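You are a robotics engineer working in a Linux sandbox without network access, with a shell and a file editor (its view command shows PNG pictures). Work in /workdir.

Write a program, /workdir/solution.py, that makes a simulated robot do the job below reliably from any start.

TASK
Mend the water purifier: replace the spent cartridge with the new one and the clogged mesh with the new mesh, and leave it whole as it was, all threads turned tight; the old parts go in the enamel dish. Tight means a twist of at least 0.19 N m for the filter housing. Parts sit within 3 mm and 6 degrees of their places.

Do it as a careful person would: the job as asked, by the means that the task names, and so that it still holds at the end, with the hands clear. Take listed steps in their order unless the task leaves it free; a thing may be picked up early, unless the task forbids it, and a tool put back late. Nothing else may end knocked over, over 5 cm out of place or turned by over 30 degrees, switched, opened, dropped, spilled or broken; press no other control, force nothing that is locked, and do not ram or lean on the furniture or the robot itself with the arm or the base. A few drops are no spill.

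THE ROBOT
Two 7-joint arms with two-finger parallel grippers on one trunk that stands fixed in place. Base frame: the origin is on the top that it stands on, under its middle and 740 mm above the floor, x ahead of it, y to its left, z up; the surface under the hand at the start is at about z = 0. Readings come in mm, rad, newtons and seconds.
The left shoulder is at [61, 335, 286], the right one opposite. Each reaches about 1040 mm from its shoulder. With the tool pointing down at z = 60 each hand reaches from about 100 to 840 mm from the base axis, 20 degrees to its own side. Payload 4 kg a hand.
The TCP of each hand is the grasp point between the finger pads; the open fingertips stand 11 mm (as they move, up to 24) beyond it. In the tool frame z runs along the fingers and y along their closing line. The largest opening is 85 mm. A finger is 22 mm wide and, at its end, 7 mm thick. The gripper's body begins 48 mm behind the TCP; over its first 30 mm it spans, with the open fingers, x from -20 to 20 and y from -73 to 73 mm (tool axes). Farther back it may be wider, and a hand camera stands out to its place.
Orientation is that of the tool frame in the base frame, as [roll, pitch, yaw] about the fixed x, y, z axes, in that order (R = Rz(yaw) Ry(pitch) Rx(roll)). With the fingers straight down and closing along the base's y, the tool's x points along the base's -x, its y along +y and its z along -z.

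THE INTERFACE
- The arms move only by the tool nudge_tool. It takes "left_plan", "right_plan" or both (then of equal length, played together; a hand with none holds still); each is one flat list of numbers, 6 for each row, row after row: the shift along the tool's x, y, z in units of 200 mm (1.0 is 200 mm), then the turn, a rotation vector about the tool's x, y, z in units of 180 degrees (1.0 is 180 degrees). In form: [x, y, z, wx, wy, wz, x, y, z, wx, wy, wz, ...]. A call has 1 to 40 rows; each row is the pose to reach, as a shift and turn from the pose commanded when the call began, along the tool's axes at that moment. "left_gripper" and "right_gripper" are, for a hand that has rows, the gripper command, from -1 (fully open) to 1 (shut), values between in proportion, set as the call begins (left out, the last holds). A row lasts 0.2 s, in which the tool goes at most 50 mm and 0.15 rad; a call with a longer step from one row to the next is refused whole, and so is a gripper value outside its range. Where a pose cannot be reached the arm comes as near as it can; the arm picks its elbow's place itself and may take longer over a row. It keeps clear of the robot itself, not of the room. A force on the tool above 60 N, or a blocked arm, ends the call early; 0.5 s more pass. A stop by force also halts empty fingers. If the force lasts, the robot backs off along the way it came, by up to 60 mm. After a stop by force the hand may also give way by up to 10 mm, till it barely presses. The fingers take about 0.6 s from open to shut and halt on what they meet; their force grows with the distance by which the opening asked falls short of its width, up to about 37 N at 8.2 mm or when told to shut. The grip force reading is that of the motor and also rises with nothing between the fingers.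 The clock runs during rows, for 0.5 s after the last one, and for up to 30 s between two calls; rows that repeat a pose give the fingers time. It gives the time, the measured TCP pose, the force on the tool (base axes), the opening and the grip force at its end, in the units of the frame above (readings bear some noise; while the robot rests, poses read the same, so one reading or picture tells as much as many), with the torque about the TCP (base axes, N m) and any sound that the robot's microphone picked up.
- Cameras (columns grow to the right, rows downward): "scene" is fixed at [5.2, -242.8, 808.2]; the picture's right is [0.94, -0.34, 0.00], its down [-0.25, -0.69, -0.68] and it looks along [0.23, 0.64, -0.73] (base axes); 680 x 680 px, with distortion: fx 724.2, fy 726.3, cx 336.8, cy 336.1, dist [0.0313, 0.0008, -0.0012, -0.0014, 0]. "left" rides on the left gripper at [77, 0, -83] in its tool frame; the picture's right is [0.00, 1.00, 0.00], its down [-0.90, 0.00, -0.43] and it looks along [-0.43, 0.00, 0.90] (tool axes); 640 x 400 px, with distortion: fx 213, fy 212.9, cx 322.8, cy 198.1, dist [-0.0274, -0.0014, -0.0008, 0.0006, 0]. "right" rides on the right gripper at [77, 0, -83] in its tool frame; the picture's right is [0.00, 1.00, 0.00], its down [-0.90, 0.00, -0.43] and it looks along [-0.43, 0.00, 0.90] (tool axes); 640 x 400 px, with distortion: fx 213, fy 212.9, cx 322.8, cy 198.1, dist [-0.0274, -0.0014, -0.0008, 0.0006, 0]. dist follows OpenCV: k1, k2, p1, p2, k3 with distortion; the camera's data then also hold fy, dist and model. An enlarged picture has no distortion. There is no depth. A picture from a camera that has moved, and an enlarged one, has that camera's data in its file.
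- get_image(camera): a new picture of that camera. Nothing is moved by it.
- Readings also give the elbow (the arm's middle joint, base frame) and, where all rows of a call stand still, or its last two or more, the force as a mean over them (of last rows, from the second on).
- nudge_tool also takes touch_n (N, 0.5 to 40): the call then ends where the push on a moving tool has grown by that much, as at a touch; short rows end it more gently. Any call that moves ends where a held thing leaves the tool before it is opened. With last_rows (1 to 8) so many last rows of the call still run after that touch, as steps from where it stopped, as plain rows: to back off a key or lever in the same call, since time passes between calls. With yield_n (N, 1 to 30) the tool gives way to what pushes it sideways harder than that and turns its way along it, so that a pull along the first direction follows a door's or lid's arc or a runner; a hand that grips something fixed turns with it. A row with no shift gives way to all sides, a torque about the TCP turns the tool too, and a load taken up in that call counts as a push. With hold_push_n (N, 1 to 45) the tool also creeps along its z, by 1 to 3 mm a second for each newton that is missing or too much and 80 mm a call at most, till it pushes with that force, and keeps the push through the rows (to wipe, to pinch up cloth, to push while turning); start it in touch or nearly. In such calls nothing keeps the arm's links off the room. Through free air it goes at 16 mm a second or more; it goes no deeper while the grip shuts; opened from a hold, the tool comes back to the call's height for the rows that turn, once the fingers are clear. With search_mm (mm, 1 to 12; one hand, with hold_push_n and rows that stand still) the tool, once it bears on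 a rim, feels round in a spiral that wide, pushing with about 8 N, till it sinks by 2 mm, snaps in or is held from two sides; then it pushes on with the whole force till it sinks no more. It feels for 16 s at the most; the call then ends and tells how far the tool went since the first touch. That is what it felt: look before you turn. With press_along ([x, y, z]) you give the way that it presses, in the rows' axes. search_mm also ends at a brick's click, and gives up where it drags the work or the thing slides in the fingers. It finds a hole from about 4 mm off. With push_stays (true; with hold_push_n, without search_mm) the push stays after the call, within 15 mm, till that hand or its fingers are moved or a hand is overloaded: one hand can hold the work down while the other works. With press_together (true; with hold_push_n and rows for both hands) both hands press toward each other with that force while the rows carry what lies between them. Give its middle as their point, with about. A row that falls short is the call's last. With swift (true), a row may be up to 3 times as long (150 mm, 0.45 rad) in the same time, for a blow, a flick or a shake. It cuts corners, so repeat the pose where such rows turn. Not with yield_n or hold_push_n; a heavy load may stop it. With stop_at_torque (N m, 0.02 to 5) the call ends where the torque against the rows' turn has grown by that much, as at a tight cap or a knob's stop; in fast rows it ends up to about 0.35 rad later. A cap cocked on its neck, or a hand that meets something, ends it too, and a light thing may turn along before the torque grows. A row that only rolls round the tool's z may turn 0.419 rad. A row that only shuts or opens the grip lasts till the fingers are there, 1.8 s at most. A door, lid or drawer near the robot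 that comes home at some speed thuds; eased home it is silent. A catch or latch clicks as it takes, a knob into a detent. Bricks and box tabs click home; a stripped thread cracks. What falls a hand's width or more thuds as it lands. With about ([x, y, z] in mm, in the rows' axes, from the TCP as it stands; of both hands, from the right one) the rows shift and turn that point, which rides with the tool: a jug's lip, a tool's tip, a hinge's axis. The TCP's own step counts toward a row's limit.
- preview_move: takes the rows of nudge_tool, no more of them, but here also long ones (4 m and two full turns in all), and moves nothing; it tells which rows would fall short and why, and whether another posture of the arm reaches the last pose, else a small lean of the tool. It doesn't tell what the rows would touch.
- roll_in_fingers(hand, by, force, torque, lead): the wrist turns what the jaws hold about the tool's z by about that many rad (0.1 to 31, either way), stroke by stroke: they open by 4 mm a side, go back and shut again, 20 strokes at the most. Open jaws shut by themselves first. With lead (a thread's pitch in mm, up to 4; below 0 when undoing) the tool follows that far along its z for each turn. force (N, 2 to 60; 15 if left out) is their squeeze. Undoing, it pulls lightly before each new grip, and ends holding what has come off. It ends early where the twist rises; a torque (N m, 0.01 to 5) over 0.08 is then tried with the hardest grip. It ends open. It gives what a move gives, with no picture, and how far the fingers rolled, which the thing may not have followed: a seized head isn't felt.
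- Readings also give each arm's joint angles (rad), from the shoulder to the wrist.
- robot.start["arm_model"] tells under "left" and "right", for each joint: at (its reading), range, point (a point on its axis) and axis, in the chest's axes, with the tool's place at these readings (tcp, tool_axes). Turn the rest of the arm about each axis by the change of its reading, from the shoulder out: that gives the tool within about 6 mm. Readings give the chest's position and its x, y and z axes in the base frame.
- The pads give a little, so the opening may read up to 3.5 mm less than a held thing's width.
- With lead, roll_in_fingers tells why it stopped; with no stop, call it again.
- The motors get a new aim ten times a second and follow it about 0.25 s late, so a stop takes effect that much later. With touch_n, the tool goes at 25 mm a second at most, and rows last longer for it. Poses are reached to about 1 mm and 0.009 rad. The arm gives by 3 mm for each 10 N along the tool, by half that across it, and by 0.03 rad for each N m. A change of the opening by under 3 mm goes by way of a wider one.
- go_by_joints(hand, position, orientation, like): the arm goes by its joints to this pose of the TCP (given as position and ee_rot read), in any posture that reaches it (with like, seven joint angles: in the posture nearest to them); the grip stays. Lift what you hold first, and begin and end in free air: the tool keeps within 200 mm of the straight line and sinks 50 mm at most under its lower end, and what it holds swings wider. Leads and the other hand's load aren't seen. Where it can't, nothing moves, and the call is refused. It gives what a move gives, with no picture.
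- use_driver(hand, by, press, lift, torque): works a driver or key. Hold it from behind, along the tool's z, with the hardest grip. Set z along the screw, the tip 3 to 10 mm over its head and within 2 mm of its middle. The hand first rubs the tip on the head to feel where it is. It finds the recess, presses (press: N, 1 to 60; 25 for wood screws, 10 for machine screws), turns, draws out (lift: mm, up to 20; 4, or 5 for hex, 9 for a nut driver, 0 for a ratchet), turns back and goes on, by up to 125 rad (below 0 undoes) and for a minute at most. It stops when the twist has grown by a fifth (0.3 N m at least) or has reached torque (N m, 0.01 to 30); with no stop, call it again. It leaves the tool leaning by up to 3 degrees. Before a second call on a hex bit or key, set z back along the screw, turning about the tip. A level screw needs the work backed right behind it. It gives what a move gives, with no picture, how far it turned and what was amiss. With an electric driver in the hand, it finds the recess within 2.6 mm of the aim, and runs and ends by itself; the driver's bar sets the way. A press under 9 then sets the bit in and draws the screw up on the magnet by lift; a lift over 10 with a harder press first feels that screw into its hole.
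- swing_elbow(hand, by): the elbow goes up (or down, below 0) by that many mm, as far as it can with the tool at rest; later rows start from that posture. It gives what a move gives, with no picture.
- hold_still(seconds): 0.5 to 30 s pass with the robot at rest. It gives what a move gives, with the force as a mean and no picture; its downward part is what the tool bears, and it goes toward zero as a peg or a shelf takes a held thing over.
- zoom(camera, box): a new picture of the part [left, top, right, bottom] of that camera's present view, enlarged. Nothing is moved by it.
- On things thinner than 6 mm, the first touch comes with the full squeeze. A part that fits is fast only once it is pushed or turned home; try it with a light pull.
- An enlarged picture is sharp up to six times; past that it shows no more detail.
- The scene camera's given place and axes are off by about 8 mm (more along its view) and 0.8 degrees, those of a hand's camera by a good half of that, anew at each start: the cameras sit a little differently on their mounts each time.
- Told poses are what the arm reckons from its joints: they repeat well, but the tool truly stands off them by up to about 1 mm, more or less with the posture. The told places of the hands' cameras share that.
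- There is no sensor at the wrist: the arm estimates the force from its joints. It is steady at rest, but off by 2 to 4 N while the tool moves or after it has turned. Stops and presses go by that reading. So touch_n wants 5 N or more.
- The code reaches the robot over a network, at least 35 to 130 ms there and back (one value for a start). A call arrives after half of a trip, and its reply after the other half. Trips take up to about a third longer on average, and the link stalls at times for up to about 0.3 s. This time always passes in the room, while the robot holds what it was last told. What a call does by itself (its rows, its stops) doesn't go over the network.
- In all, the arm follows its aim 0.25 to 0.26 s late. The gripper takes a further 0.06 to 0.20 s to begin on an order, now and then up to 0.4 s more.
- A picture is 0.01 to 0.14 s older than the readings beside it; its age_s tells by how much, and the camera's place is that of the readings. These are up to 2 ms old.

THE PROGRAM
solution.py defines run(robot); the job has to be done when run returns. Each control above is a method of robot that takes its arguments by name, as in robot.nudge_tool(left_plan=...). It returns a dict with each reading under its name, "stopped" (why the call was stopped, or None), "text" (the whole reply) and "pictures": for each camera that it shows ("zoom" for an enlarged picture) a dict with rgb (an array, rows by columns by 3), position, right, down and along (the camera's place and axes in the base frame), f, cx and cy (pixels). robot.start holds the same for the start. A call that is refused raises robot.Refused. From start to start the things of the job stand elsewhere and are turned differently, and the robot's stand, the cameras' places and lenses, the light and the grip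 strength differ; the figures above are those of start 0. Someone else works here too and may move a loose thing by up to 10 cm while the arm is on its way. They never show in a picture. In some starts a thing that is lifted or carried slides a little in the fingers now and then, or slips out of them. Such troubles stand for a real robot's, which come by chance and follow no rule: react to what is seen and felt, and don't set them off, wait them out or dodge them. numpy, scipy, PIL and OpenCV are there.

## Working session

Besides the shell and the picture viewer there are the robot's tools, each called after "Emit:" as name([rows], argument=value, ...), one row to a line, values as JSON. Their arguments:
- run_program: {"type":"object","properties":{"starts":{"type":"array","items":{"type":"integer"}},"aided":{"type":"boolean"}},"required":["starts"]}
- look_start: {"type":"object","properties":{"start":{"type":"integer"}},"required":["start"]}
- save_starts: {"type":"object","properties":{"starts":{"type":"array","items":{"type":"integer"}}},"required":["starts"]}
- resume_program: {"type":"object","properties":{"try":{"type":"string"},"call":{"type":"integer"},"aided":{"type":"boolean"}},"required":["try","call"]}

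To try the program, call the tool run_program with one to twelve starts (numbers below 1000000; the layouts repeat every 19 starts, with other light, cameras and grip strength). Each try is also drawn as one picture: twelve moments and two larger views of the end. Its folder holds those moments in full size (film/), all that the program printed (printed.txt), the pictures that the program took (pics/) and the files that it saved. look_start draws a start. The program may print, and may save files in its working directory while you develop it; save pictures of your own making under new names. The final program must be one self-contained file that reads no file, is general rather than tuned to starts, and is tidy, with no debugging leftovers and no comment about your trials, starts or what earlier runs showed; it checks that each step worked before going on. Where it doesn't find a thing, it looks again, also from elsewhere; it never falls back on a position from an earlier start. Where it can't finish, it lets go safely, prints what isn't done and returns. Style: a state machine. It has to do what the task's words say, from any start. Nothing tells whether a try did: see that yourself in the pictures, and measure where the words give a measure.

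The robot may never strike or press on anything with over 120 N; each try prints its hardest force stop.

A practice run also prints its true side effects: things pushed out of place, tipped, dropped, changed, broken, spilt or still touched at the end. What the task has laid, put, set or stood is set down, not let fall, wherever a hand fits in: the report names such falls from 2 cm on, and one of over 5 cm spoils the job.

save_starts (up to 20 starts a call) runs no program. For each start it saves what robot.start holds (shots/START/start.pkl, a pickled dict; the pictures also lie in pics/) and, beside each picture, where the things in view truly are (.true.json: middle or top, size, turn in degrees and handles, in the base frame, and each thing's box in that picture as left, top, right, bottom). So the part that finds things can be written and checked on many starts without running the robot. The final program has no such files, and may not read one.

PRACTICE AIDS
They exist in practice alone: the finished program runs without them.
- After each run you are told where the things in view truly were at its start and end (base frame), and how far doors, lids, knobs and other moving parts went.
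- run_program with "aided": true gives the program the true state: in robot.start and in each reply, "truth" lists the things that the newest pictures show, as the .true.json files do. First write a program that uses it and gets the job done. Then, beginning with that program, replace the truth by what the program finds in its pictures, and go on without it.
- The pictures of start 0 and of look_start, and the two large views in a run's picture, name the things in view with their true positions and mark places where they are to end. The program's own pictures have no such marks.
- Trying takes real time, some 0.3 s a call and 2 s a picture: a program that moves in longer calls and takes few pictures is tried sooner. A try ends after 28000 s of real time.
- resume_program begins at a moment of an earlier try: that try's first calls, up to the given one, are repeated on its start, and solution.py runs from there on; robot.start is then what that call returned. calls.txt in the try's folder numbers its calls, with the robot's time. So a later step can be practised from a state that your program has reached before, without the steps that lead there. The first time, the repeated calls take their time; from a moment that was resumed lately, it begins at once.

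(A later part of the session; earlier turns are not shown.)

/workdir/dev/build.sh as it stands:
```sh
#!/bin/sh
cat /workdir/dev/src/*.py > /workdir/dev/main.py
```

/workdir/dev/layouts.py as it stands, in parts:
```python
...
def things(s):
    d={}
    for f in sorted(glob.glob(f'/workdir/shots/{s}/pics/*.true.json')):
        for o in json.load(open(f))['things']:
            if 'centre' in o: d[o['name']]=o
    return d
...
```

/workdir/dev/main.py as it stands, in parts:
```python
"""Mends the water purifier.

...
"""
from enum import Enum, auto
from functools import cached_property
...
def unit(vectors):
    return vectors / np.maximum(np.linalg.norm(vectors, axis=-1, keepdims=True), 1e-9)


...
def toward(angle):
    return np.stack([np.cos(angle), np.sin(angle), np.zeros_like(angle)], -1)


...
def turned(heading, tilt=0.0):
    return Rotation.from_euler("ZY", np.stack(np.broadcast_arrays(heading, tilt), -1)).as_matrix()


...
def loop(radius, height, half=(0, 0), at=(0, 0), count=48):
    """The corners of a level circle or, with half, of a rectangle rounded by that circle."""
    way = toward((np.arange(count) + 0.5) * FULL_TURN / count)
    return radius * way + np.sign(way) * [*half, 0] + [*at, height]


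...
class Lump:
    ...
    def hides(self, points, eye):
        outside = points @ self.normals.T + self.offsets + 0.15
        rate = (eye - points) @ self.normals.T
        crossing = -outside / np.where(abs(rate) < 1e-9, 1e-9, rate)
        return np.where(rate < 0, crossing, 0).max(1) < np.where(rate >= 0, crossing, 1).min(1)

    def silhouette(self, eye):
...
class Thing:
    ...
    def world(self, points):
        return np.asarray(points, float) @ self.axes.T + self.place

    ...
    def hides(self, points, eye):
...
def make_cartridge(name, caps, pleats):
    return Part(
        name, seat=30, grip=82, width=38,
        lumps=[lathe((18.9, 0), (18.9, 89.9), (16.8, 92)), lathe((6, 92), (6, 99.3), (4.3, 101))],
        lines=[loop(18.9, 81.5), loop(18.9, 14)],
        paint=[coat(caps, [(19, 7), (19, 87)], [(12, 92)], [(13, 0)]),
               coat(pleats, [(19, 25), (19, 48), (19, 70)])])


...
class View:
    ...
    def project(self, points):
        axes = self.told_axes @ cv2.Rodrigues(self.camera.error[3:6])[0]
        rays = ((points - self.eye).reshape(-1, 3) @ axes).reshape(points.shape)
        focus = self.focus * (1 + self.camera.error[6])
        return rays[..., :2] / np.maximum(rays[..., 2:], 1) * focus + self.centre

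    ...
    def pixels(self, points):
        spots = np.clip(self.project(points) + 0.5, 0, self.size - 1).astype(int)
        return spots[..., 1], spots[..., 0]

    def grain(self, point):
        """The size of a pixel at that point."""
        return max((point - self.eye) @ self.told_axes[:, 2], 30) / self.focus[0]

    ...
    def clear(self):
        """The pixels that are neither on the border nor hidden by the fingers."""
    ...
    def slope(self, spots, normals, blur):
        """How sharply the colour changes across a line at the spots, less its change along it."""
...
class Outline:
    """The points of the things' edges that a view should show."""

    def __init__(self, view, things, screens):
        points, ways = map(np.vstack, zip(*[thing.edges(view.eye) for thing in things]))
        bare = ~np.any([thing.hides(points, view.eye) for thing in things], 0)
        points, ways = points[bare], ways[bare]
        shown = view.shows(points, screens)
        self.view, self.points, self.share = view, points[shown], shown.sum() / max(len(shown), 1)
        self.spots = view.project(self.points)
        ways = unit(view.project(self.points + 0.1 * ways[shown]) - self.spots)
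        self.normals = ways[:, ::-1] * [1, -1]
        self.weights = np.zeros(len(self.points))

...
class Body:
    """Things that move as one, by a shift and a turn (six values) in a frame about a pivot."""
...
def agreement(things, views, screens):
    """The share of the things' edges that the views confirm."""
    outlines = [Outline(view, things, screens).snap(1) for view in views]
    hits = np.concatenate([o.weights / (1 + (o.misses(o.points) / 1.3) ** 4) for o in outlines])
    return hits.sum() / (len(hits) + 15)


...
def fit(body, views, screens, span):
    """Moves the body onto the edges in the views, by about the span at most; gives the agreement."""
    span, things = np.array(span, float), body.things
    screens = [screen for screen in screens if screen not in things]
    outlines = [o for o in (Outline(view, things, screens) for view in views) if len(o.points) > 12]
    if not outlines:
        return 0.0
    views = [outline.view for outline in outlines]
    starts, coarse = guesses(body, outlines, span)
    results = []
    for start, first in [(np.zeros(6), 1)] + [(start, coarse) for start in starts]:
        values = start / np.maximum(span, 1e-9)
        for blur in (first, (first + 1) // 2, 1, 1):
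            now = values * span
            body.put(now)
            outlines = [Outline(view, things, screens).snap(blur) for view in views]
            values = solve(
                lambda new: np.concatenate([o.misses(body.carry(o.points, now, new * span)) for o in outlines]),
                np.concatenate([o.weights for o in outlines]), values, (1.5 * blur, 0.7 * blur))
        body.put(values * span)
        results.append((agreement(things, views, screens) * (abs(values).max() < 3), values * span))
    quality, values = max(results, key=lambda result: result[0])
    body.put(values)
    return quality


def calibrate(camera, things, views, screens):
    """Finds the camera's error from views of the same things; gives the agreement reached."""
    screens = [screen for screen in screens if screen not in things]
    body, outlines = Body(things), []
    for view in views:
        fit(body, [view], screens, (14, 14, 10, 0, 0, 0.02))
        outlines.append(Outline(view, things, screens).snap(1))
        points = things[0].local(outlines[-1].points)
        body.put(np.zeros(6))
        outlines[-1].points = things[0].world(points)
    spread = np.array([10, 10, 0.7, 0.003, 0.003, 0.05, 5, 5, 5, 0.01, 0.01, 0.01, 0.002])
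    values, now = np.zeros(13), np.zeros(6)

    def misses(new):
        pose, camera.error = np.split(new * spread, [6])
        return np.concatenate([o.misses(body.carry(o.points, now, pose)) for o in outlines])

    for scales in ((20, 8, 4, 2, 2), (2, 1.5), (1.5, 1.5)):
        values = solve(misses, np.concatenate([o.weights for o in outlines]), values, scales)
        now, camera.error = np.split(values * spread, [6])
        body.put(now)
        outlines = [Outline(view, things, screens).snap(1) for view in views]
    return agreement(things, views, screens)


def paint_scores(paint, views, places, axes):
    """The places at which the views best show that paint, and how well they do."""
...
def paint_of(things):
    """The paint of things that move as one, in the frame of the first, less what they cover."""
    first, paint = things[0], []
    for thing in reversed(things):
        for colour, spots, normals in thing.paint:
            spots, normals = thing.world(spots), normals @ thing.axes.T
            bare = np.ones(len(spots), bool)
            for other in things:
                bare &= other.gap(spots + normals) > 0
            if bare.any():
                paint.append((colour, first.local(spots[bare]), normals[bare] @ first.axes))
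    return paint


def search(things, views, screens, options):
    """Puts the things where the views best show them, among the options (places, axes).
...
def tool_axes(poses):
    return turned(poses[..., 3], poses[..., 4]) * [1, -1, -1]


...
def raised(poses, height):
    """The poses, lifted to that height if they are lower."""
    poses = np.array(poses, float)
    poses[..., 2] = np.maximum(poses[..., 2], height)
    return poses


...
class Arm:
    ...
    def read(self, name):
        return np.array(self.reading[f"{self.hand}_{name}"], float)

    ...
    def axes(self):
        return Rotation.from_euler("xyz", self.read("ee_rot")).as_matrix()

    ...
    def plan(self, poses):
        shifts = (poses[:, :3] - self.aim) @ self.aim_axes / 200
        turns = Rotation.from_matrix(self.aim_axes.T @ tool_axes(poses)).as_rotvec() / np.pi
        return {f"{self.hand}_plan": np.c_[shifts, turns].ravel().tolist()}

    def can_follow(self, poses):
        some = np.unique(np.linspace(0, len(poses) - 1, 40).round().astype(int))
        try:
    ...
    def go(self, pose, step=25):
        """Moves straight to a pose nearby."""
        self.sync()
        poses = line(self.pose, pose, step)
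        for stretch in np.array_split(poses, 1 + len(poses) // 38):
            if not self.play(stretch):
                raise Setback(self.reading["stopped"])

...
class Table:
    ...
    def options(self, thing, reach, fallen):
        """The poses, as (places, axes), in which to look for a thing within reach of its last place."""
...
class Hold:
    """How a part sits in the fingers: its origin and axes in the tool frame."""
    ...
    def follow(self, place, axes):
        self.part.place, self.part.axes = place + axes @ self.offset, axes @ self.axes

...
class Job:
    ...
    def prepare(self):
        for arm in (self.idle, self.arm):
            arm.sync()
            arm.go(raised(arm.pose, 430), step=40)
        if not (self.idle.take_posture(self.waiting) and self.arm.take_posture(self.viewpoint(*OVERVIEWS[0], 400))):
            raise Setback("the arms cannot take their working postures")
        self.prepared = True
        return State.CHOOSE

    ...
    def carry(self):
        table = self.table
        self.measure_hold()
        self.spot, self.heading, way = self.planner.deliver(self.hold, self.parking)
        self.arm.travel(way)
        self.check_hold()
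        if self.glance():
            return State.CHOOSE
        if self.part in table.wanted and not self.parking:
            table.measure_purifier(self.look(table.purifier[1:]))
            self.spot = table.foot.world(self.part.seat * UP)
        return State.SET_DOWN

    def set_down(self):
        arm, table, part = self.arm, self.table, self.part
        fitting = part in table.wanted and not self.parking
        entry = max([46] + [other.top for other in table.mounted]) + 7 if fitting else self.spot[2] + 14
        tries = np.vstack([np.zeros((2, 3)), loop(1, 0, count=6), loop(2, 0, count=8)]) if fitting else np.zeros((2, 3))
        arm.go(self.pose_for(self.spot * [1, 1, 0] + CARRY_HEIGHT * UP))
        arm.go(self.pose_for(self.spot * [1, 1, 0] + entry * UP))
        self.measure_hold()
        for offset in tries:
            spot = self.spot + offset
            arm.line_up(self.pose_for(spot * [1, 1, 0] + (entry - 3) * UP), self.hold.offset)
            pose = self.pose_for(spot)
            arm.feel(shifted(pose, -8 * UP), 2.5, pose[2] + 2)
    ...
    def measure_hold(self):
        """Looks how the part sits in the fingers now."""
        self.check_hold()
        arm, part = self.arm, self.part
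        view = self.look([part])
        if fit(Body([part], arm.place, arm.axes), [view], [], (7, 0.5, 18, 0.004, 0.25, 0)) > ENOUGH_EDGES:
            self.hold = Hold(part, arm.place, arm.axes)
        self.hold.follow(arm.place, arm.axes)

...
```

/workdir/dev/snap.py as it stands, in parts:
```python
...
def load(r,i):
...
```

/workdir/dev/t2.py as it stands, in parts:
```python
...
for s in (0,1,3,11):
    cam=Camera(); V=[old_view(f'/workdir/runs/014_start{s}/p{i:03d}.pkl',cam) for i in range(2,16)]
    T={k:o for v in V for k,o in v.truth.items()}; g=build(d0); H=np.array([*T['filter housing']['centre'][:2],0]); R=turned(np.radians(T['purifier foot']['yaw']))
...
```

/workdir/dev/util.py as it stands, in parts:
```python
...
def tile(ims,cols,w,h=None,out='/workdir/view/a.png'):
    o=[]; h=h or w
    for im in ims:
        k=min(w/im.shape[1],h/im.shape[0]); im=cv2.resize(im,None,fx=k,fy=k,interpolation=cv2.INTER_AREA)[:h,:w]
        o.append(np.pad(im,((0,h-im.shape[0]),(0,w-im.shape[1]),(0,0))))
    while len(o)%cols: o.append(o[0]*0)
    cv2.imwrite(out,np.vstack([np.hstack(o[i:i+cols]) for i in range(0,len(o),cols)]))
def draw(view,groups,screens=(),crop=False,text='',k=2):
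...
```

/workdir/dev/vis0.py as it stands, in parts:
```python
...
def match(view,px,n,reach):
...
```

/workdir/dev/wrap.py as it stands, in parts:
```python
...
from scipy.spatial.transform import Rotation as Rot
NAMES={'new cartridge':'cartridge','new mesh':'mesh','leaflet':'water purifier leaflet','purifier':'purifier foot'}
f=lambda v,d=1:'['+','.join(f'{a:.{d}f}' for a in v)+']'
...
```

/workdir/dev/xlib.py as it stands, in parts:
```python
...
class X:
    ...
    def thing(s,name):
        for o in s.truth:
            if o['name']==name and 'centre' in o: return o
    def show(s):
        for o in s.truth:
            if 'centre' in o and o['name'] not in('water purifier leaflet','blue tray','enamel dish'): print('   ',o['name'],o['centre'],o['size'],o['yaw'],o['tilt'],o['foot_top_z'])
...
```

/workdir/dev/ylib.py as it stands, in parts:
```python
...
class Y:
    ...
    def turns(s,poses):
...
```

```bash
cd /workdir/dev; cat > ed.py <<'E'
def sub(f,a,b,n=1):
    import glob
    p=glob.glob(f'/workdir/dev/src/{f}*')[0]; s=open(p).read()
    assert s.count(a)==n,(f,s.count(a),a[:80])
    open(p,'w').write(s.replace(a,b))
def build():
    import os; os.system('sh /workdir/dev/build.sh')
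E
python - <<'E'
from ed import *
sub('a',"""        outside = points @ self.normals.T + self.offsets + 0.15
        rate = (eye - points) @ self.normals.T
        crossing = -outside / np.where(abs(rate) < 1e-9, 1e-9, rate)
        return np.where(rate < 0, crossing, 0).max(1) < np.where(rate >= 0, crossing, 1).min(1)
""","""        rays = eye - points + 1e-6
        box = np.array([self.low - points, self.high - points]) / rays
        hidden = np.maximum(box.min(0).max(1), 0) < box.max(0).min(1)
        rates = self.normals @ rays[hidden].T
        crossing = (-0.15 - self.offsets[:, None] - self.normals @ points[hidden].T) / rates
        hidden[hidden] = crossing.max(0, where=rates < 0, initial=0) < crossing.min(0, where=rates > 0, initial=1)
        return hidden
""")
sub('b',"""        bare = ~np.any([thing.hides(points, view.eye) for thing in things], 0)
        points, ways = points[bare], ways[bare]
""","""        for thing in reversed(things):
            bare = ~thing.hides(points, view.eye)
            points, ways = points[bare], ways[bare]
""")
sub('b','''    """The share of the things' edges that the views confirm."""''','''    """The share of the things' edges that the views confirm, and how much speaks for them in all."""''')
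sub('b',"return hits.sum() / (len(hits) + 15)","return hits.sum() / (len(hits) + 15), (hits - 0.3).sum()")
sub('b',"""        results.append((agreement(things, views, screens) * (abs(values).max() < 3), values * span))
    quality, values = max(results, key=lambda result: result[0])
""","""        if abs(values).max() < 3:
            quality, evidence = agreement(things, views, screens)
            results.append((evidence - 4 * values @ values, quality, values * span))
    _, quality, values = max(results, key=lambda result: result[0], default=(0, 0, np.zeros(6)))
""")
sub('b',"""    return agreement(things, views, screens)


def paint""","""    return agreement(things, views, screens)[0]


def paint""")
sub('c',"""        turns = Rotation.from_matrix(self.aim_axes.T @ tool_axes(poses)).as_rotvec() / np.pi
""","""        turns = Rotation.from_matrix(self.aim_axes.T @ tool_axes(poses)).as_rotvec() / np.pi
        for before, turn in zip(turns, turns[1:]):
            if np.linalg.norm(turn - before) > 1:
                turn -= 2 * unit(turn)
""")
sub('e',"""            arm.go(raised(arm.pose, 430), step=40)
""","""            with suppress(Setback):
                arm.go(raised(arm.pose, 410), step=40)
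""")
sub('a',"from enum","from contextlib import suppress\nfrom enum")
sub('e',"np.vstack([np.zeros((2, 3)), loop(1, 0, count=6), loop(2, 0, count=8)])","np.vstack([np.zeros((2, 3)), loop(1.5, 0, count=5)])")
sub('a',"lines=[loop(18.9, 81.5), loop(18.9, 14)],","lines=[loop(18.9, 81.5), loop(18.9, 14), loop(18.9, 89.9), loop(16.8, 92), loop(4.3, 101)],")
build()
E
python - <<'E'
from snap import *
d=load('016_start0',1); t=d['table']; t0=time.time()
print(search(d['things'],d['views'],d['screens'],t.options(t.foot,2000,False)),time.time()-t0)
E
python snap.py 016_start8 74 82 83 100 107 108 73 109 118
```

```text
(np.float64(0.6284101772010321), np.float64(0.7290473494455324)) 19.05239748954773
```

View /workdir/view/a.png

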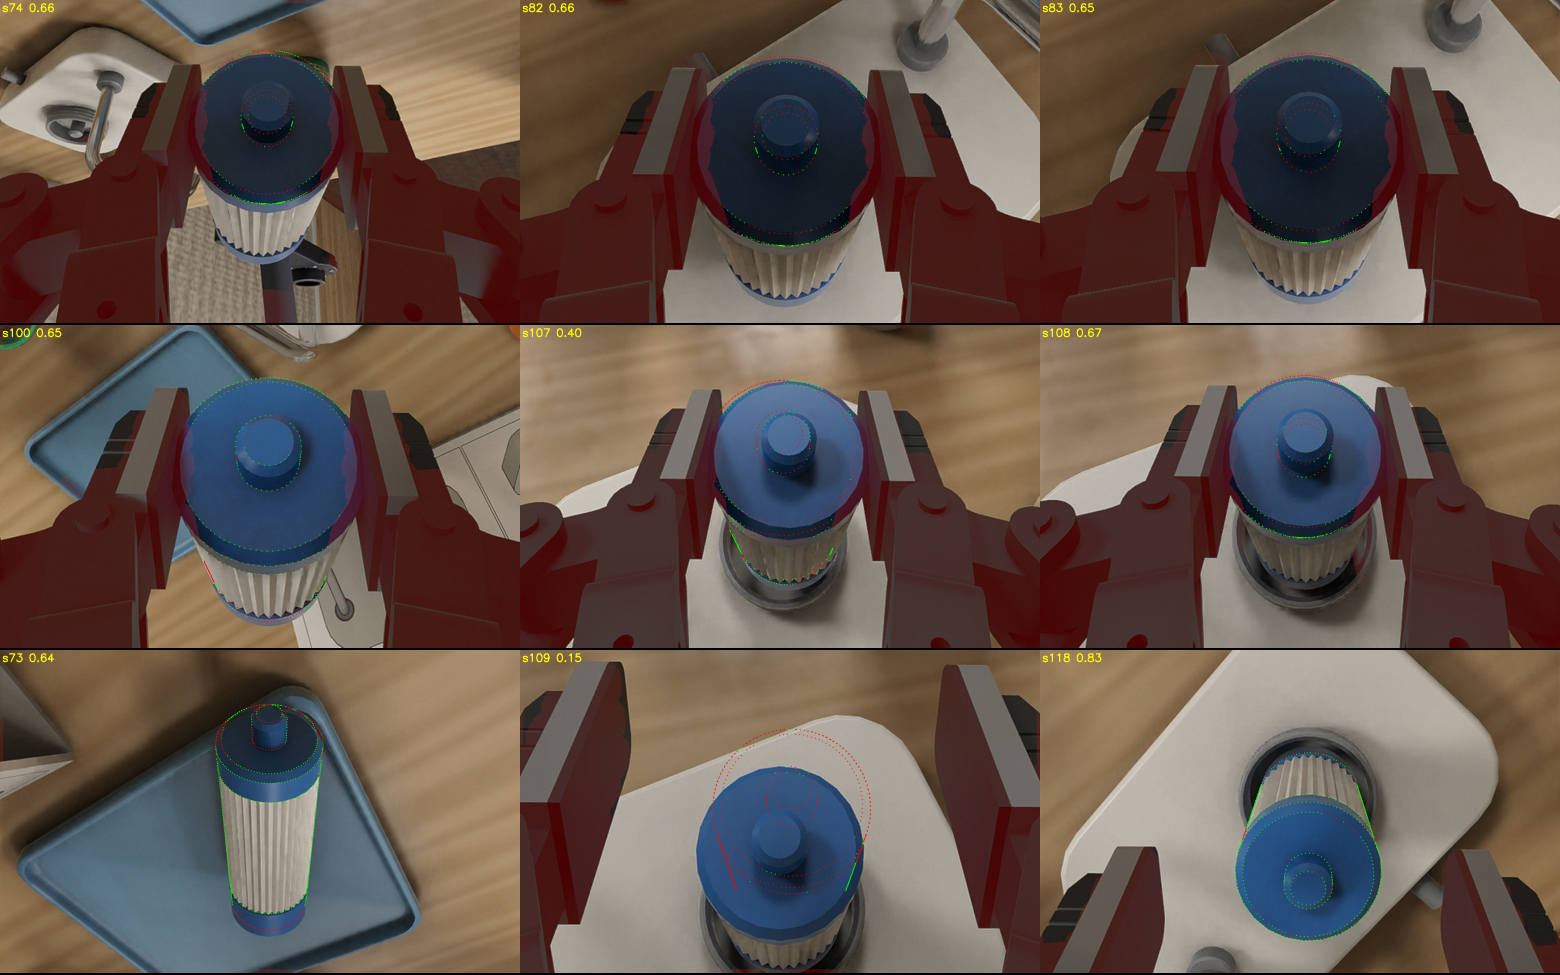

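```bash
cd /workdir/dev; python - <<'E'
from ed import *
sub('b',"""    for start, first in [(np.zeros(6), 1)] + [(start, coarse) for start in starts]:
""","""    for start, first in [(np.zeros(6), 1), (np.zeros(6), 4)] + [(start, coarse) for start in starts]:
""")
sub('b',"for blur in (first, (first + 1) // 2, 1, 1):","for blur in (first, *[finer for finer in (4, 2, 1) if finer < first], 1):")
sub('e',"""        if fit(Body([part], arm.place, arm.axes), [view], [], (7, 0.5, 18, 0.004, 0.25, 0)) > ENOUGH_EDGES:
""","""        body = Body([part], arm.place, arm.axes @ turned(0.0, self.hold.lean))
        if fit(body, [view], [], (8, 1.2, 14, 0.008, 0.2, 0)) > ENOUGH_EDGES:
""")
build()
E
cat > t5.py <<'E'
from snap import *
def refit(d):
    v=d['views'][-1]; p=d['things'][0]; P,R,_=v.tool
    h=Hold(p,P,R); return fit(Body([p],P,R@turned(0.,h.lean)),[v],[],(8,1.2,14,.008,.2,0))
if __name__=='__main__':
    ims=[]
    for i in sys.argv[2:]:
        d=load(sys.argv[1],int(i)); t0=time.time(); q=refit(d); p=d['things'][0]; o=d['truth'][{'new cartridge':'cartridge','new mesh':'mesh'}.get(p.name,p.name)]
        print(i,round(q,2),p.middle-o['centre'],np.degrees(np.arccos(p.axes[2,2])).round(1),o['tilt'],round(time.time()-t0,1))
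        ims.append(draw(d['views'][-1],[d['things']],text=f's{i} {q:.2f}'))
    tile(ims,3,520,325)
E
python t5.py 016_start8 74 82 83 100 107 108
```

```text
74 0.67 [-0.64 -0.2  -8.29] 72.1 85 0.2
82 0.67 [ 7.03 -2.9  -4.96] 1.9 9 0.2
83 0.66 [ 6.59 -3.26 -5.55] 0.5 11 0.4
100 0.81 [-1.39  1.35 -0.82] 58.5 59 0.3
107 0.75 [-1.43  1.07 -0.58] 0.5 1 0.2
108 0.83 [-0.93  1.37 -0.76] 0.8 1 0.2
```

```bash
cd /workdir/dev; python - <<'E'
from t5 import *
d=load('016_start8',100); refit(d); v=d['views'][0]; h=Hold(d['things'][0],*v.tool[:2]); ims=[draw(v,[d['things']],crop=True)]
d=load('016_start8',74); v=d['views'][0]; p=d['things'][0]; print(Hold(p,*v.tool[:2]).offset,Hold(p,*v.tool[:2]).lean,h.offset,h.lean)
ims.append(draw(v,[[p]],crop=True)); refit(d); print(agreement([p],[v],[]));  ims.append(draw(v,[[p]],crop=True))
h.part=p; h.follow(*v.tool[:2]); print(fit(Body([p]),[v],[],(.5,.5,.5,0,0,0)),agreement([p],[v],[])); ims.append(draw(v,[[p]],crop=True))
tile(ims,4,430,680)
E
```

```text
[-68.64  -0.    48.28] -1.0002291005766029 [-70.81  -0.38  50.49] -1.017026968009654
(np.float64(0.6681172197773703), np.float64(187.82237544913036))
0.47747132266379416 (np.float64(0.47747132266379416), np.float64(78.86048419612976))
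```

View /workdir/view/a.png

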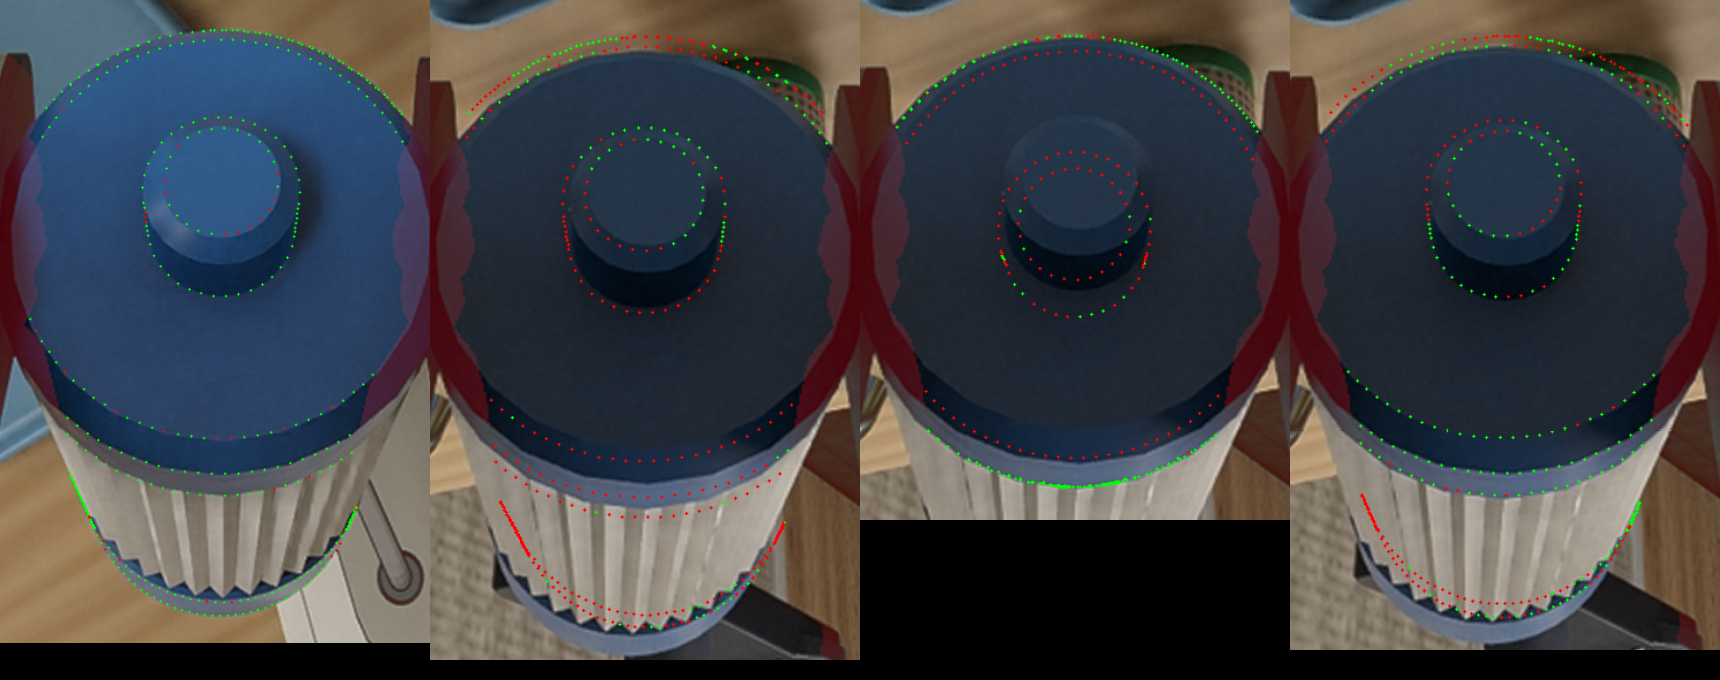

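```bash
cd /workdir/dev; python - <<'E'
from ed import *
sub('b',"""        self.view, self.points, self.share = view, points[shown], shown.sum() / max(len(shown), 1)
        self.spots = view.project(self.points)
        ways = unit(view.project(self.points + 0.1 * ways[shown]) - self.spots)
""","""        self.view, self.share = view, shown.sum() / max(len(shown), 1)
        cells = view.project(points[shown]) // max(1, 1 / view.grain(things[-1].middle))
        single = np.flatnonzero(shown)[np.sort(np.unique(cells @ [1, 1e4], return_index=True)[1])]
        self.points = points[single]
        self.spots = view.project(self.points)
        ways = unit(view.project(self.points + 0.1 * ways[single]) - self.spots)
""")
sub('b','''edges that a view should show."""''','''edges that a view should show; lines that coincide count once."""''')
sub('e',"(8, 1.2, 14, 0.008, 0.2, 0)","(8, 1.2, 14, 0.015, 0.2, 0)")
sub('a',"loop(16.8, 92), loop(4.3, 101)]","loop(16.8, 92), loop(6, 99.3), loop(4.3, 101)]")
build()
E
sed -i 's/\.008,/.015,/' t5.py; python t5.py 016_start8 74 82 83 100 107 108
```

```text
74 0.62 [-0.49  0.22 -1.62] 83.3 85 0.2
82 0.77 [-0.4   0.46 -0.56] 9.2 9 0.3
83 0.78 [-0.77  0.07 -0.39] 10.7 11 0.2
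100 0.8 [-1.41  1.37 -0.82] 58.5 59 0.3
107 0.37 [-1.75  0.81 -0.44] 0.2 1 0.2
108 0.8 [-0.94  1.36 -0.67] 0.8 1 0.1
```

```bash
cd /workdir/dev; cat > bench.py <<'E'
"""rerun logged fits with the present code and compare with the truth: bench.py glob by [perturb]"""
from t5 import *
import re,collections
N={'new cartridge':'cartridge','new mesh':'mesh'}
rng=np.random.default_rng(0); out=collections.defaultdict(list); by=sys.argv[2]; amp=float(sys.argv[3]) if len(sys.argv)>3 else 0; t0=time.time()
for r in sorted(glob.glob('/workdir/runs/'+sys.argv[1])):
    for l in open(r+'/log.txt'):
        m=re.match(r'\s*\d+ s(\d+) (\w+) ',l)
        if not m or m[2]!=by or '(old)' in l or 'err' not in l: continue
        d=load(r,int(m[1])); p=d['things'][0]; v=d['views'][-1]
        if by=='measure_hold':
            if amp: P,R,_=v.tool; Body([p],P,R@turned(0.,Hold(p,P,R).lean)).put(rng.uniform(-1,1,6)*[6,1,12,.01,.15,0]*amp)
            q=refit(d)
        else:
            b=Body(d['things'],d['pivot'],d['frame']); b.put(rng.uniform(-1,1,6)*d['span']*amp); q=fit(Body(d['things'],d['pivot'],d['frame']),d['views'],d['screens'],d['span'])
        o=d['truth'][{**N,'purifier':'purifier foot','leaflet':'water purifier leaflet'}.get(p.name,p.name)]
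        e=(p.world([20,1.5,56]) if p.name=='purifier' else p.middle)-o['centre']; et=np.degrees(np.arccos(min(p.axes[2,2],1)))-o['tilt']
        out[d['things'][-1].name].append([q,*e,et])
        if q<.4 or np.linalg.norm(e)>(3.2 if by!='refresh' else 7) or abs(et)>2.5: print(r[14:],m[1],d['things'][-1].name,round(q,2),e,round(et,1))
for k,a in out.items(): a=np.array(a); print(f'{k:16}',len(a),'q',np.percentile(a[:,0],[0,50]),'mean',a[:,1:].mean(0),'sd',a[:,1:].std(0))
print(time.time()-t0)
E
export OPENBLAS_NUM_THREADS=1; python bench.py '016*' measure_hold & python bench.py '016*' measure_hold 1 > /tmp/b2; wait; cat /tmp/b2;  python bench.py '016*' measure_purifier 1 & python bench.py '016*' measure 1 > /tmp/b2; wait; cat /tmp/b2
```

```text
016_start1 18 filter housing 0.68 [-1.58 -2.31 -3.21] 2.5
016_start1 21 filter housing 0.77 [-2.97 -2.54 -2.92] 0.5
016_start1 22 filter housing 0.73 [-2.88 -3.26 -2.53] -4.4
016_start1 45 clogged mesh 0.66 [-1.34  0.79 -4.03] 1.3
016_start1 73 new cartridge 0.7 [-2.62  3.05 -0.86] 1.2
016_start1 111 filter housing 0.72 [-0.96 -0.61 -1.83] 2.7
016_start3 101 filter housing 0.8 [-1.44 -2.03 -1.14] -2.7
016_start8 107 new cartridge 0.37 [-1.75  0.81 -0.44] -0.8
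filter housing   24 q [0.68 0.77] mean [-0.76 -0.67 -0.93  0.36] sd [1.01 1.36 1.04 1.45]
retainer         24 q [0.64 0.74] mean [-0.31  0.78  0.14  0.  ] sd [0.68 0.9  0.58 0.59]
clogged mesh     12 q [0.59 0.66] mean [-0.51  0.44 -0.66  0.03] sd [0.73 0.85 1.41 0.65]
spent cartridge  12 q [0.68 0.71] mean [-0.54  0.18 -0.13  0.05] sd [0.83 0.79 1.01 0.32]
new cartridge    33 q [0.37 0.77] mean [-0.69  0.53 -0.55  0.  ] sd [0.73 0.76 0.43 0.49]
new mesh         13 q [0.54 0.71] mean [-0.46  0.43 -0.4   0.18] sd [0.72 0.84 1.01 0.42]
26.78801465034485
016_start0 41 clogged mesh 0.63 [-0.41 -2.91 -5.41] 3.7
016_start0 45 clogged mesh 0.58 [-0.27 -2.97 -5.1 ] 4.7
016_start0 54 spent cartridge 0.5 [ 0.91 -2.65  1.46] 3.6
016_start0 58 spent cartridge 0.42 [0.94 1.31 5.66] 2.3
016_start0 86 new mesh 0.53 [-0.09 -1.55  8.48] 1.5
016_start1 21 filter housing 0.69 [-1.01  0.01  4.95] -0.5
016_start1 45 clogged mesh 0.65 [-1.34  0.76 -4.09] 1.3
016_start1 46 clogged mesh 0.68 [-1.98  0.62 -3.46] 1.2
016_start1 72 new cartridge 0.63 [-3.64  3.55 -0.49] 0.3
016_start1 73 new cartridge 0.7 [-2.58  3.07 -0.85] 1.2
016_start1 87 new mesh 0.57 [-1.12  1.2   7.86] 2.7
016_start3 20 filter housing 0.53 [-0.32  0.09  5.28] 0.8
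016_start3 80 new mesh 0.67 [-0.55 -1.04 -3.23] 1.6
016_start3 81 new mesh 0.56 [-0.22 -0.11  8.92] 2.8
016_start3 101 filter housing 0.8 [-1.44 -2.02 -1.14] -2.7
016_start8 22 filter housing 0.66 [-3.02 -2.5  -3.48] 3.1
016_start8 23 filter housing 0.64 [-2.77 -1.89 -3.55] 2.8
016_start8 84 new cartridge 0.46 [ 2.65 -1.03 -3.26] -4.7
016_start8 85 new cartridge 0.5 [ 1.42 -0.13 -2.24] -3.2
016_start8 86 new cartridge 0.49 [ 1.56 -0.1  -2.07] -3.1
016_start8 88 new cartridge 0.44 [ 2.82 -1.09 -3.31] -4.7
016_start8 90 new cartridge 0.48 [ 2.62 -1.55 -3.02] -4.1
016_start8 94 new cartridge 0.46 [ 2.85 -0.88 -3.2 ] -4.9
016_start8 95 new cartridge 0.45 [ 2.64 -1.53 -3.44] -4.7
016_start8 96 new cartridge 0.49 [ 1.4  -0.36 -1.88] -2.6
016_start8 136 new mesh 0.46 [ -1.05   0.77 -10.57] 10.5
filter housing   24 q [0.53 0.73] mean [-0.76 -0.28 -0.26  0.53] sd [1.02 1.25 1.94 1.1 ]
retainer         24 q [0.63 0.74] mean [-0.3   0.79  0.14  0.02] sd [0.68 0.91 0.57 0.55]
clogged mesh     12 q [0.58 0.64] mean [-0.66  0.01 -1.6   0.85] sd [0.68 1.44 2.33 1.65]
spent cartridge  12 q [0.42 0.71] mean [-0.43  0.05  0.48  0.57] sd [0.98 1.06 1.92 1.14]
new cartridge    33 q [0.44 0.7 ] mean [-0.    0.2  -1.21 -1.03] sd [1.61 1.15 1.04 1.82]
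new mesh         13 q [0.46 0.69] mean [-0.54  0.3   0.6   1.48] sd [0.66 1.02 5.09 2.8 ]
29.006719827651978
016_start8 106 neck 0.6 [-1.44  2.34 -1.95] 0.0
filter housing   8 q [0.63 0.84] mean [-0.48  0.8   0.05  0.08] sd [0.73 0.95 0.86 0.05]
retainer         8 q [0.65 0.71] mean [-0.24  1.01  0.05  0.08] sd [0.77 0.94 0.86 0.05]
clogged mesh     4 q [0.59 0.63] mean [-0.29  0.97  0.25  0.09] sd [0.6  0.79 0.47 0.04]
spent cartridge  4 q [0.64 0.66] mean [-0.23  0.79  0.25  0.09] sd [0.52 1.02 0.47 0.04]
neck             6 q [0.5  0.53] mean [-0.08  1.14 -0.48  0.06] sd [0.74 0.71 1.1  0.05]
new cartridge    4 q [0.63 0.66] mean [ 0.12  0.77 -0.14  0.08] sd [0.51 0.61 1.08 0.06]
new mesh         4 q [0.51 0.6 ] mean [-0.01  0.91 -0.14  0.08] sd [0.48 0.63 1.08 0.06]
13.122092008590698
016_start0 40 clogged mesh 0.62 [ 0.22 -3.8  -4.55] 0.0
016_start1 40 clogged mesh 0.52 [-0.74  1.53  4.24] 0.0
016_start3 39 clogged mesh 0.65 [-1.48 -2.37 -3.5 ] 0.0
016_start8 109 new cartridge 0.11 [-9.32  5.13 -0.76] 0.0
016_start8 110 new cartridge 0.33 [-10.92   1.58  -5.27] 10.9
016_start8 118 new cartridge 0.53 [-2.39  2.99  0.01] 4.7
filter housing   16 q [0.76 0.83] mean [-0.46  0.8   0.49  0.  ] sd [0.67 0.97 0.58 0.  ]
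retainer         16 q [0.76 0.82] mean [-0.22  0.87  0.2   0.  ] sd [0.67 0.96 0.57 0.  ]
clogged mesh     8 q [0.52 0.64] mean [-0.51 -0.14 -0.2   0.  ] sd [0.65 2.03 2.72 0.  ]
spent cartridge  8 q [0.7  0.72] mean [-0.58  0.85 -0.14  0.  ] sd [0.68 0.93 0.84 0.  ]
new cartridge    12 q [0.11 0.74] mean [-2.18  1.3  -1.24  1.25] sd [3.66 1.48 1.31 3.21]
new mesh         8 q [0.51 0.73] mean [-0.16  0.46  0.81  0.  ] sd [0.81 0.8  0.73 0.  ]
20.774019718170166
```

```bash
cd /workdir/dev; python - <<'E'
from t5 import *
ims=[]
for r,i in (('016_start1',21),('016_start1',45),('016_start0',86),('016_start0',97)):
    d=load(r,i); refit(d); ims.append(draw(d['views'][0],[d['things']],crop=False)[:,240:1040])
for r,i in (('016_start0',23),('016_start0',40),('016_start0',72),('016_start0',84)):
    ims.append(show(r,i)[:,240:1040])
tile(ims,4,480,480)
E
```

```text
(no output)
```

View /workdir/view/a.png

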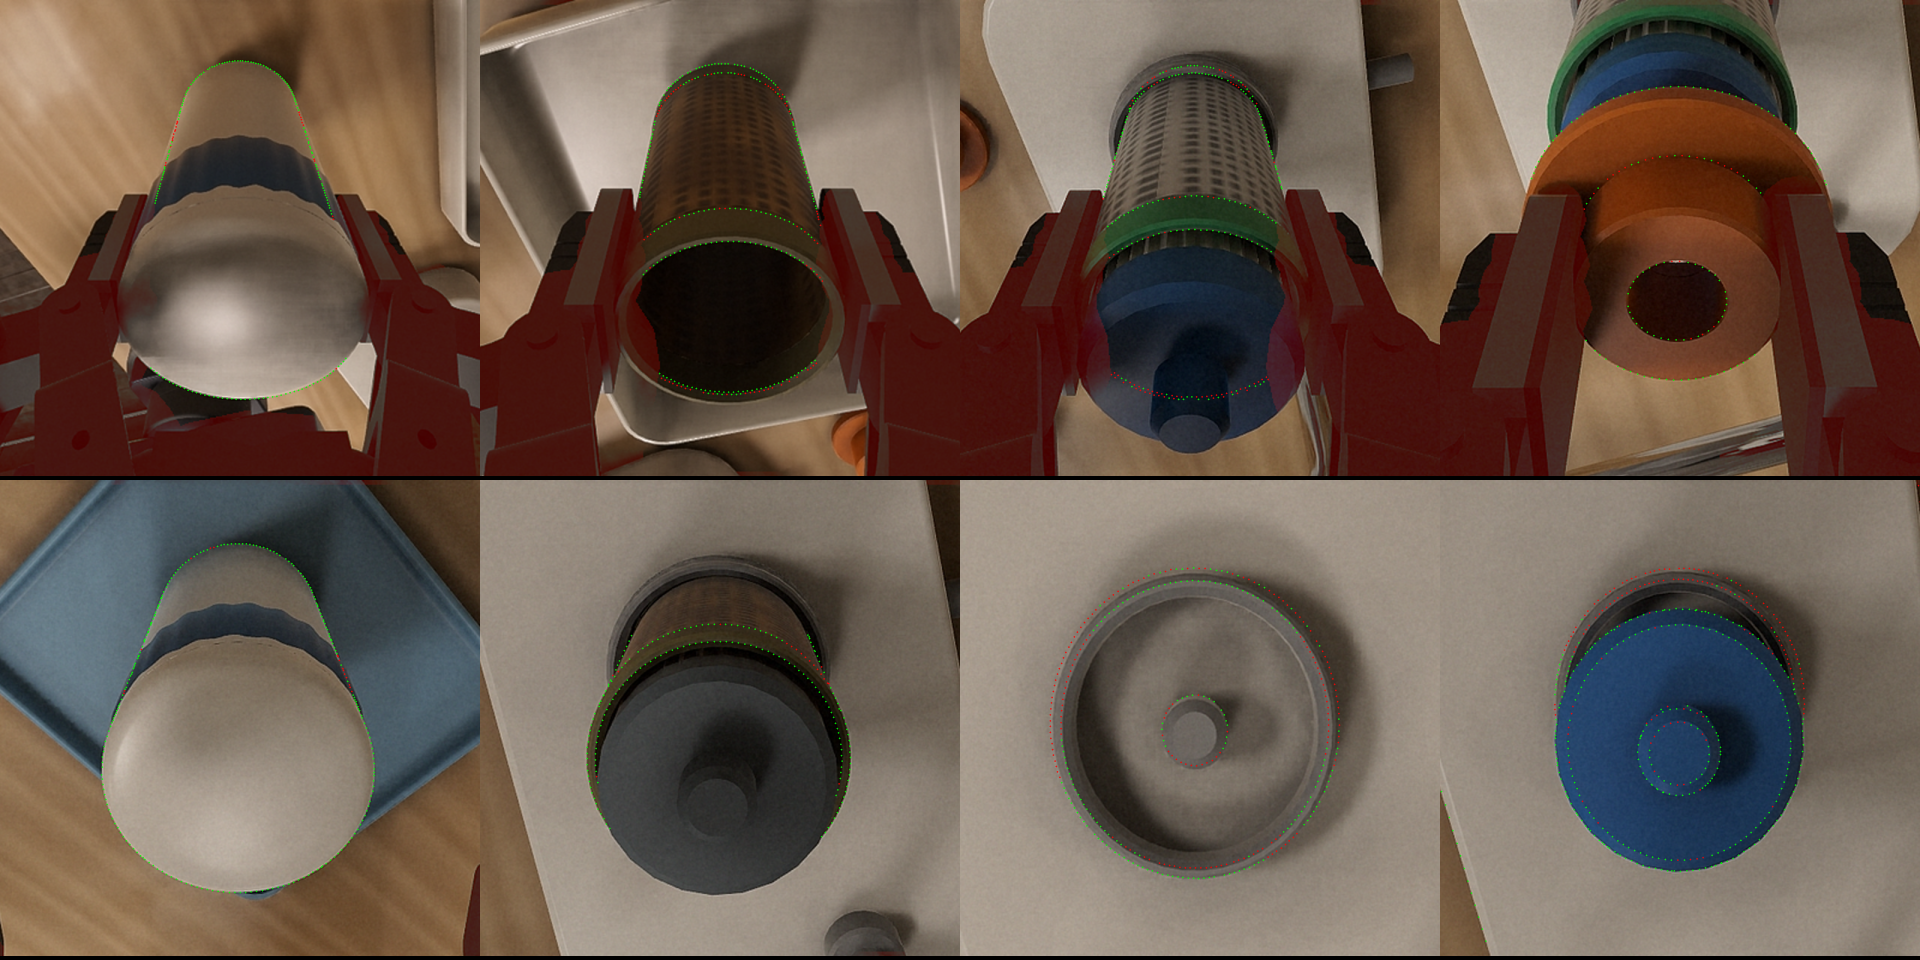

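```bash
cd /workdir/dev; cat > rings.py <<'E'
from t5 import *
import re
def snaps(pat,by,name):
    for r in sorted(glob.glob('/workdir/runs/'+pat)):
        for l in open(r+'/log.txt'):
            m=re.match(r'\s*\d+ s(\d+) (\w+) ',l)
            if m and m[2] in by and name in l: yield load(r,int(m[1]))
def heat(items,rs,zs,hide=True):
    H=np.zeros((len(zs),len(rs))); N=H+30
    for v,p in items:
        a=np.arange(72)*FULL_TURN/72; pts=p.world(rs[None,:,None,None]*toward(a)+zs[:,None,None,None]*UP); ways=toward(a+np.pi/2)@p.axes.T
        s=v.project(pts); n=unit(v.project(pts+.1*ways)-s)[...,::-1]*[1,-1]
        sl=v.slope(s.reshape(-1,72,2),n.reshape(-1,72,2),1).reshape(s.shape[:-1]); ok=v.clear[v.pixels(pts)]
        if hide: ok&=((toward(a)@p.axes.T)*unit(v.eye-pts)).sum(-1)>0.05
        H+=(sl/(sl+.03)*ok).sum(-1); N+=ok.sum(-1)
    H/=N
    from scipy.ndimage import maximum_filter
    pk=np.argwhere((maximum_filter(H,7)==H)&(H>.25)); print(sorted([(round(float(rs[j]),1),round(float(zs[i]),1),round(float(H[i,j]),2)) for i,j in pk],key=lambda x:-x[2])[:14])
    return cv2.resize(cv2.applyColorMap((255*H[::-1]/H.max()).astype(np.uint8),cv2.COLORMAP_INFERNO),(400,600))
def items(by,name,k=0):
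    o=[]
    for d in snaps('016*',by,name):
        q=refit(d) if d['by']=='measure_hold' else fit(Body(d['things'],d['pivot'],d['frame']),d['views'],d['screens'],d['span'])
        if q>.45: o.append((d['views'][0],d['things'][k]))
    return o
if __name__=='__main__':
    ims=[heat(items(['measure','measure_hold'],'filter housing'),np.arange(27,34,.1),np.arange(60,124,.25)),
     heat(items(['measure_purifier'],'| neck',1)+items(['measure_purifier'],'cartridge',1),np.arange(3,29,.1),np.arange(28,50,.2),False),
     heat(items(['measure','measure_hold'],'new mesh'),np.arange(18,24,.1),np.arange(-3,83,.25)),
     heat(items(['measure','measure_hold'],'retainer'),np.arange(4,24,.1),np.arange(-2,20,.1))]
    tile(ims,4,400,600)
E
python rings.py
```

```text
[(30.4, 83.5, 0.67), (30.0, 108.0, 0.66), (31.7, 100.0, 0.39), (31.5, 104.0, 0.39), (32.6, 101.5, 0.37), (28.6, 96.5, 0.34), (28.5, 123.8, 0.34), (30.6, 121.5, 0.33), (33.9, 123.2, 0.33), (31.3, 123.8, 0.32), (28.2, 119.0, 0.31), (27.0, 121.8, 0.31), (29.0, 110.8, 0.27), (27.2, 108.0, 0.26)]
[(24.3, 43.8, 0.49), (24.5, 39.2, 0.41), (26.5, 32.4, 0.4), (26.7, 34.4, 0.4), (26.4, 39.0, 0.4), (26.3, 42.0, 0.4), (22.7, 31.2, 0.38), (22.6, 33.2, 0.38), (22.6, 35.2, 0.38), (25.5, 36.4, 0.37), (22.7, 42.0, 0.37), (24.8, 34.4, 0.36), (21.9, 43.8, 0.34), (25.5, 48.6, 0.34)]
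[(19.6, 79.0, 0.79), (21.5, 7.0, 0.73), (20.7, 80.2, 0.72), (21.9, 72.2, 0.7), (22.0, 0.5, 0.68), (21.4, 79.8, 0.68), (22.5, 81.5, 0.68), (23.1, 10.8, 0.67), (19.9, 66.0, 0.48), (21.3, 68.2, 0.47), (19.6, 62.0, 0.44), (21.8, 62.2, 0.44), (18.0, 65.8, 0.44), (23.9, 21.0, 0.43)]Traceback (most recent call last):
  File "/workdir/dev/rings.py", line 30, in <module>
    heat(items(['measure','measure_hold'],'retainer'),np.arange(4,24,.1),np.arange(-2,20,.1))]
    ~~~~^^^^^^^^^^^^^^^^^^^^^^^^^^^^^^^^^^^^^^^^^^^^^^^^^^^^^^^^^^^^^^^^^^^^^^^^^^^^^^^^^^^^^
  File "/workdir/dev/rings.py", line 13, in heat
    sl=v.slope(s.reshape(-1,72,2),n.reshape(-1,72,2),1).reshape(s.shape[:-1]); ok=v.clear[v.pixels(pts)]
       ~~~~~~~^^^^^^^^^^^^^^^^^^^^^^^^^^^^^^^^^^^^^^^^^
  File "/workdir/dev/main.py", line 414, in slope
    right, down = [cv2.remap(part, spots, None, cv2.INTER_LINEAR) for part in self.slopes[blur]]
                   ~~~~~~~~~^^^^^^^^^^^^^^^^^^^^^^^^^^^^^^^^^^^^^
cv2.error: OpenCV(4.12.0) /io/opencv/modules/imgproc/src/imgwarp.cpp:1713: error: (-215:Assertion failed) dst.cols < SHRT_MAX && dst.rows < SHRT_MAX && src.cols < SHRT_MAX && src.rows < SHRT_MAX in function 'remap'
```

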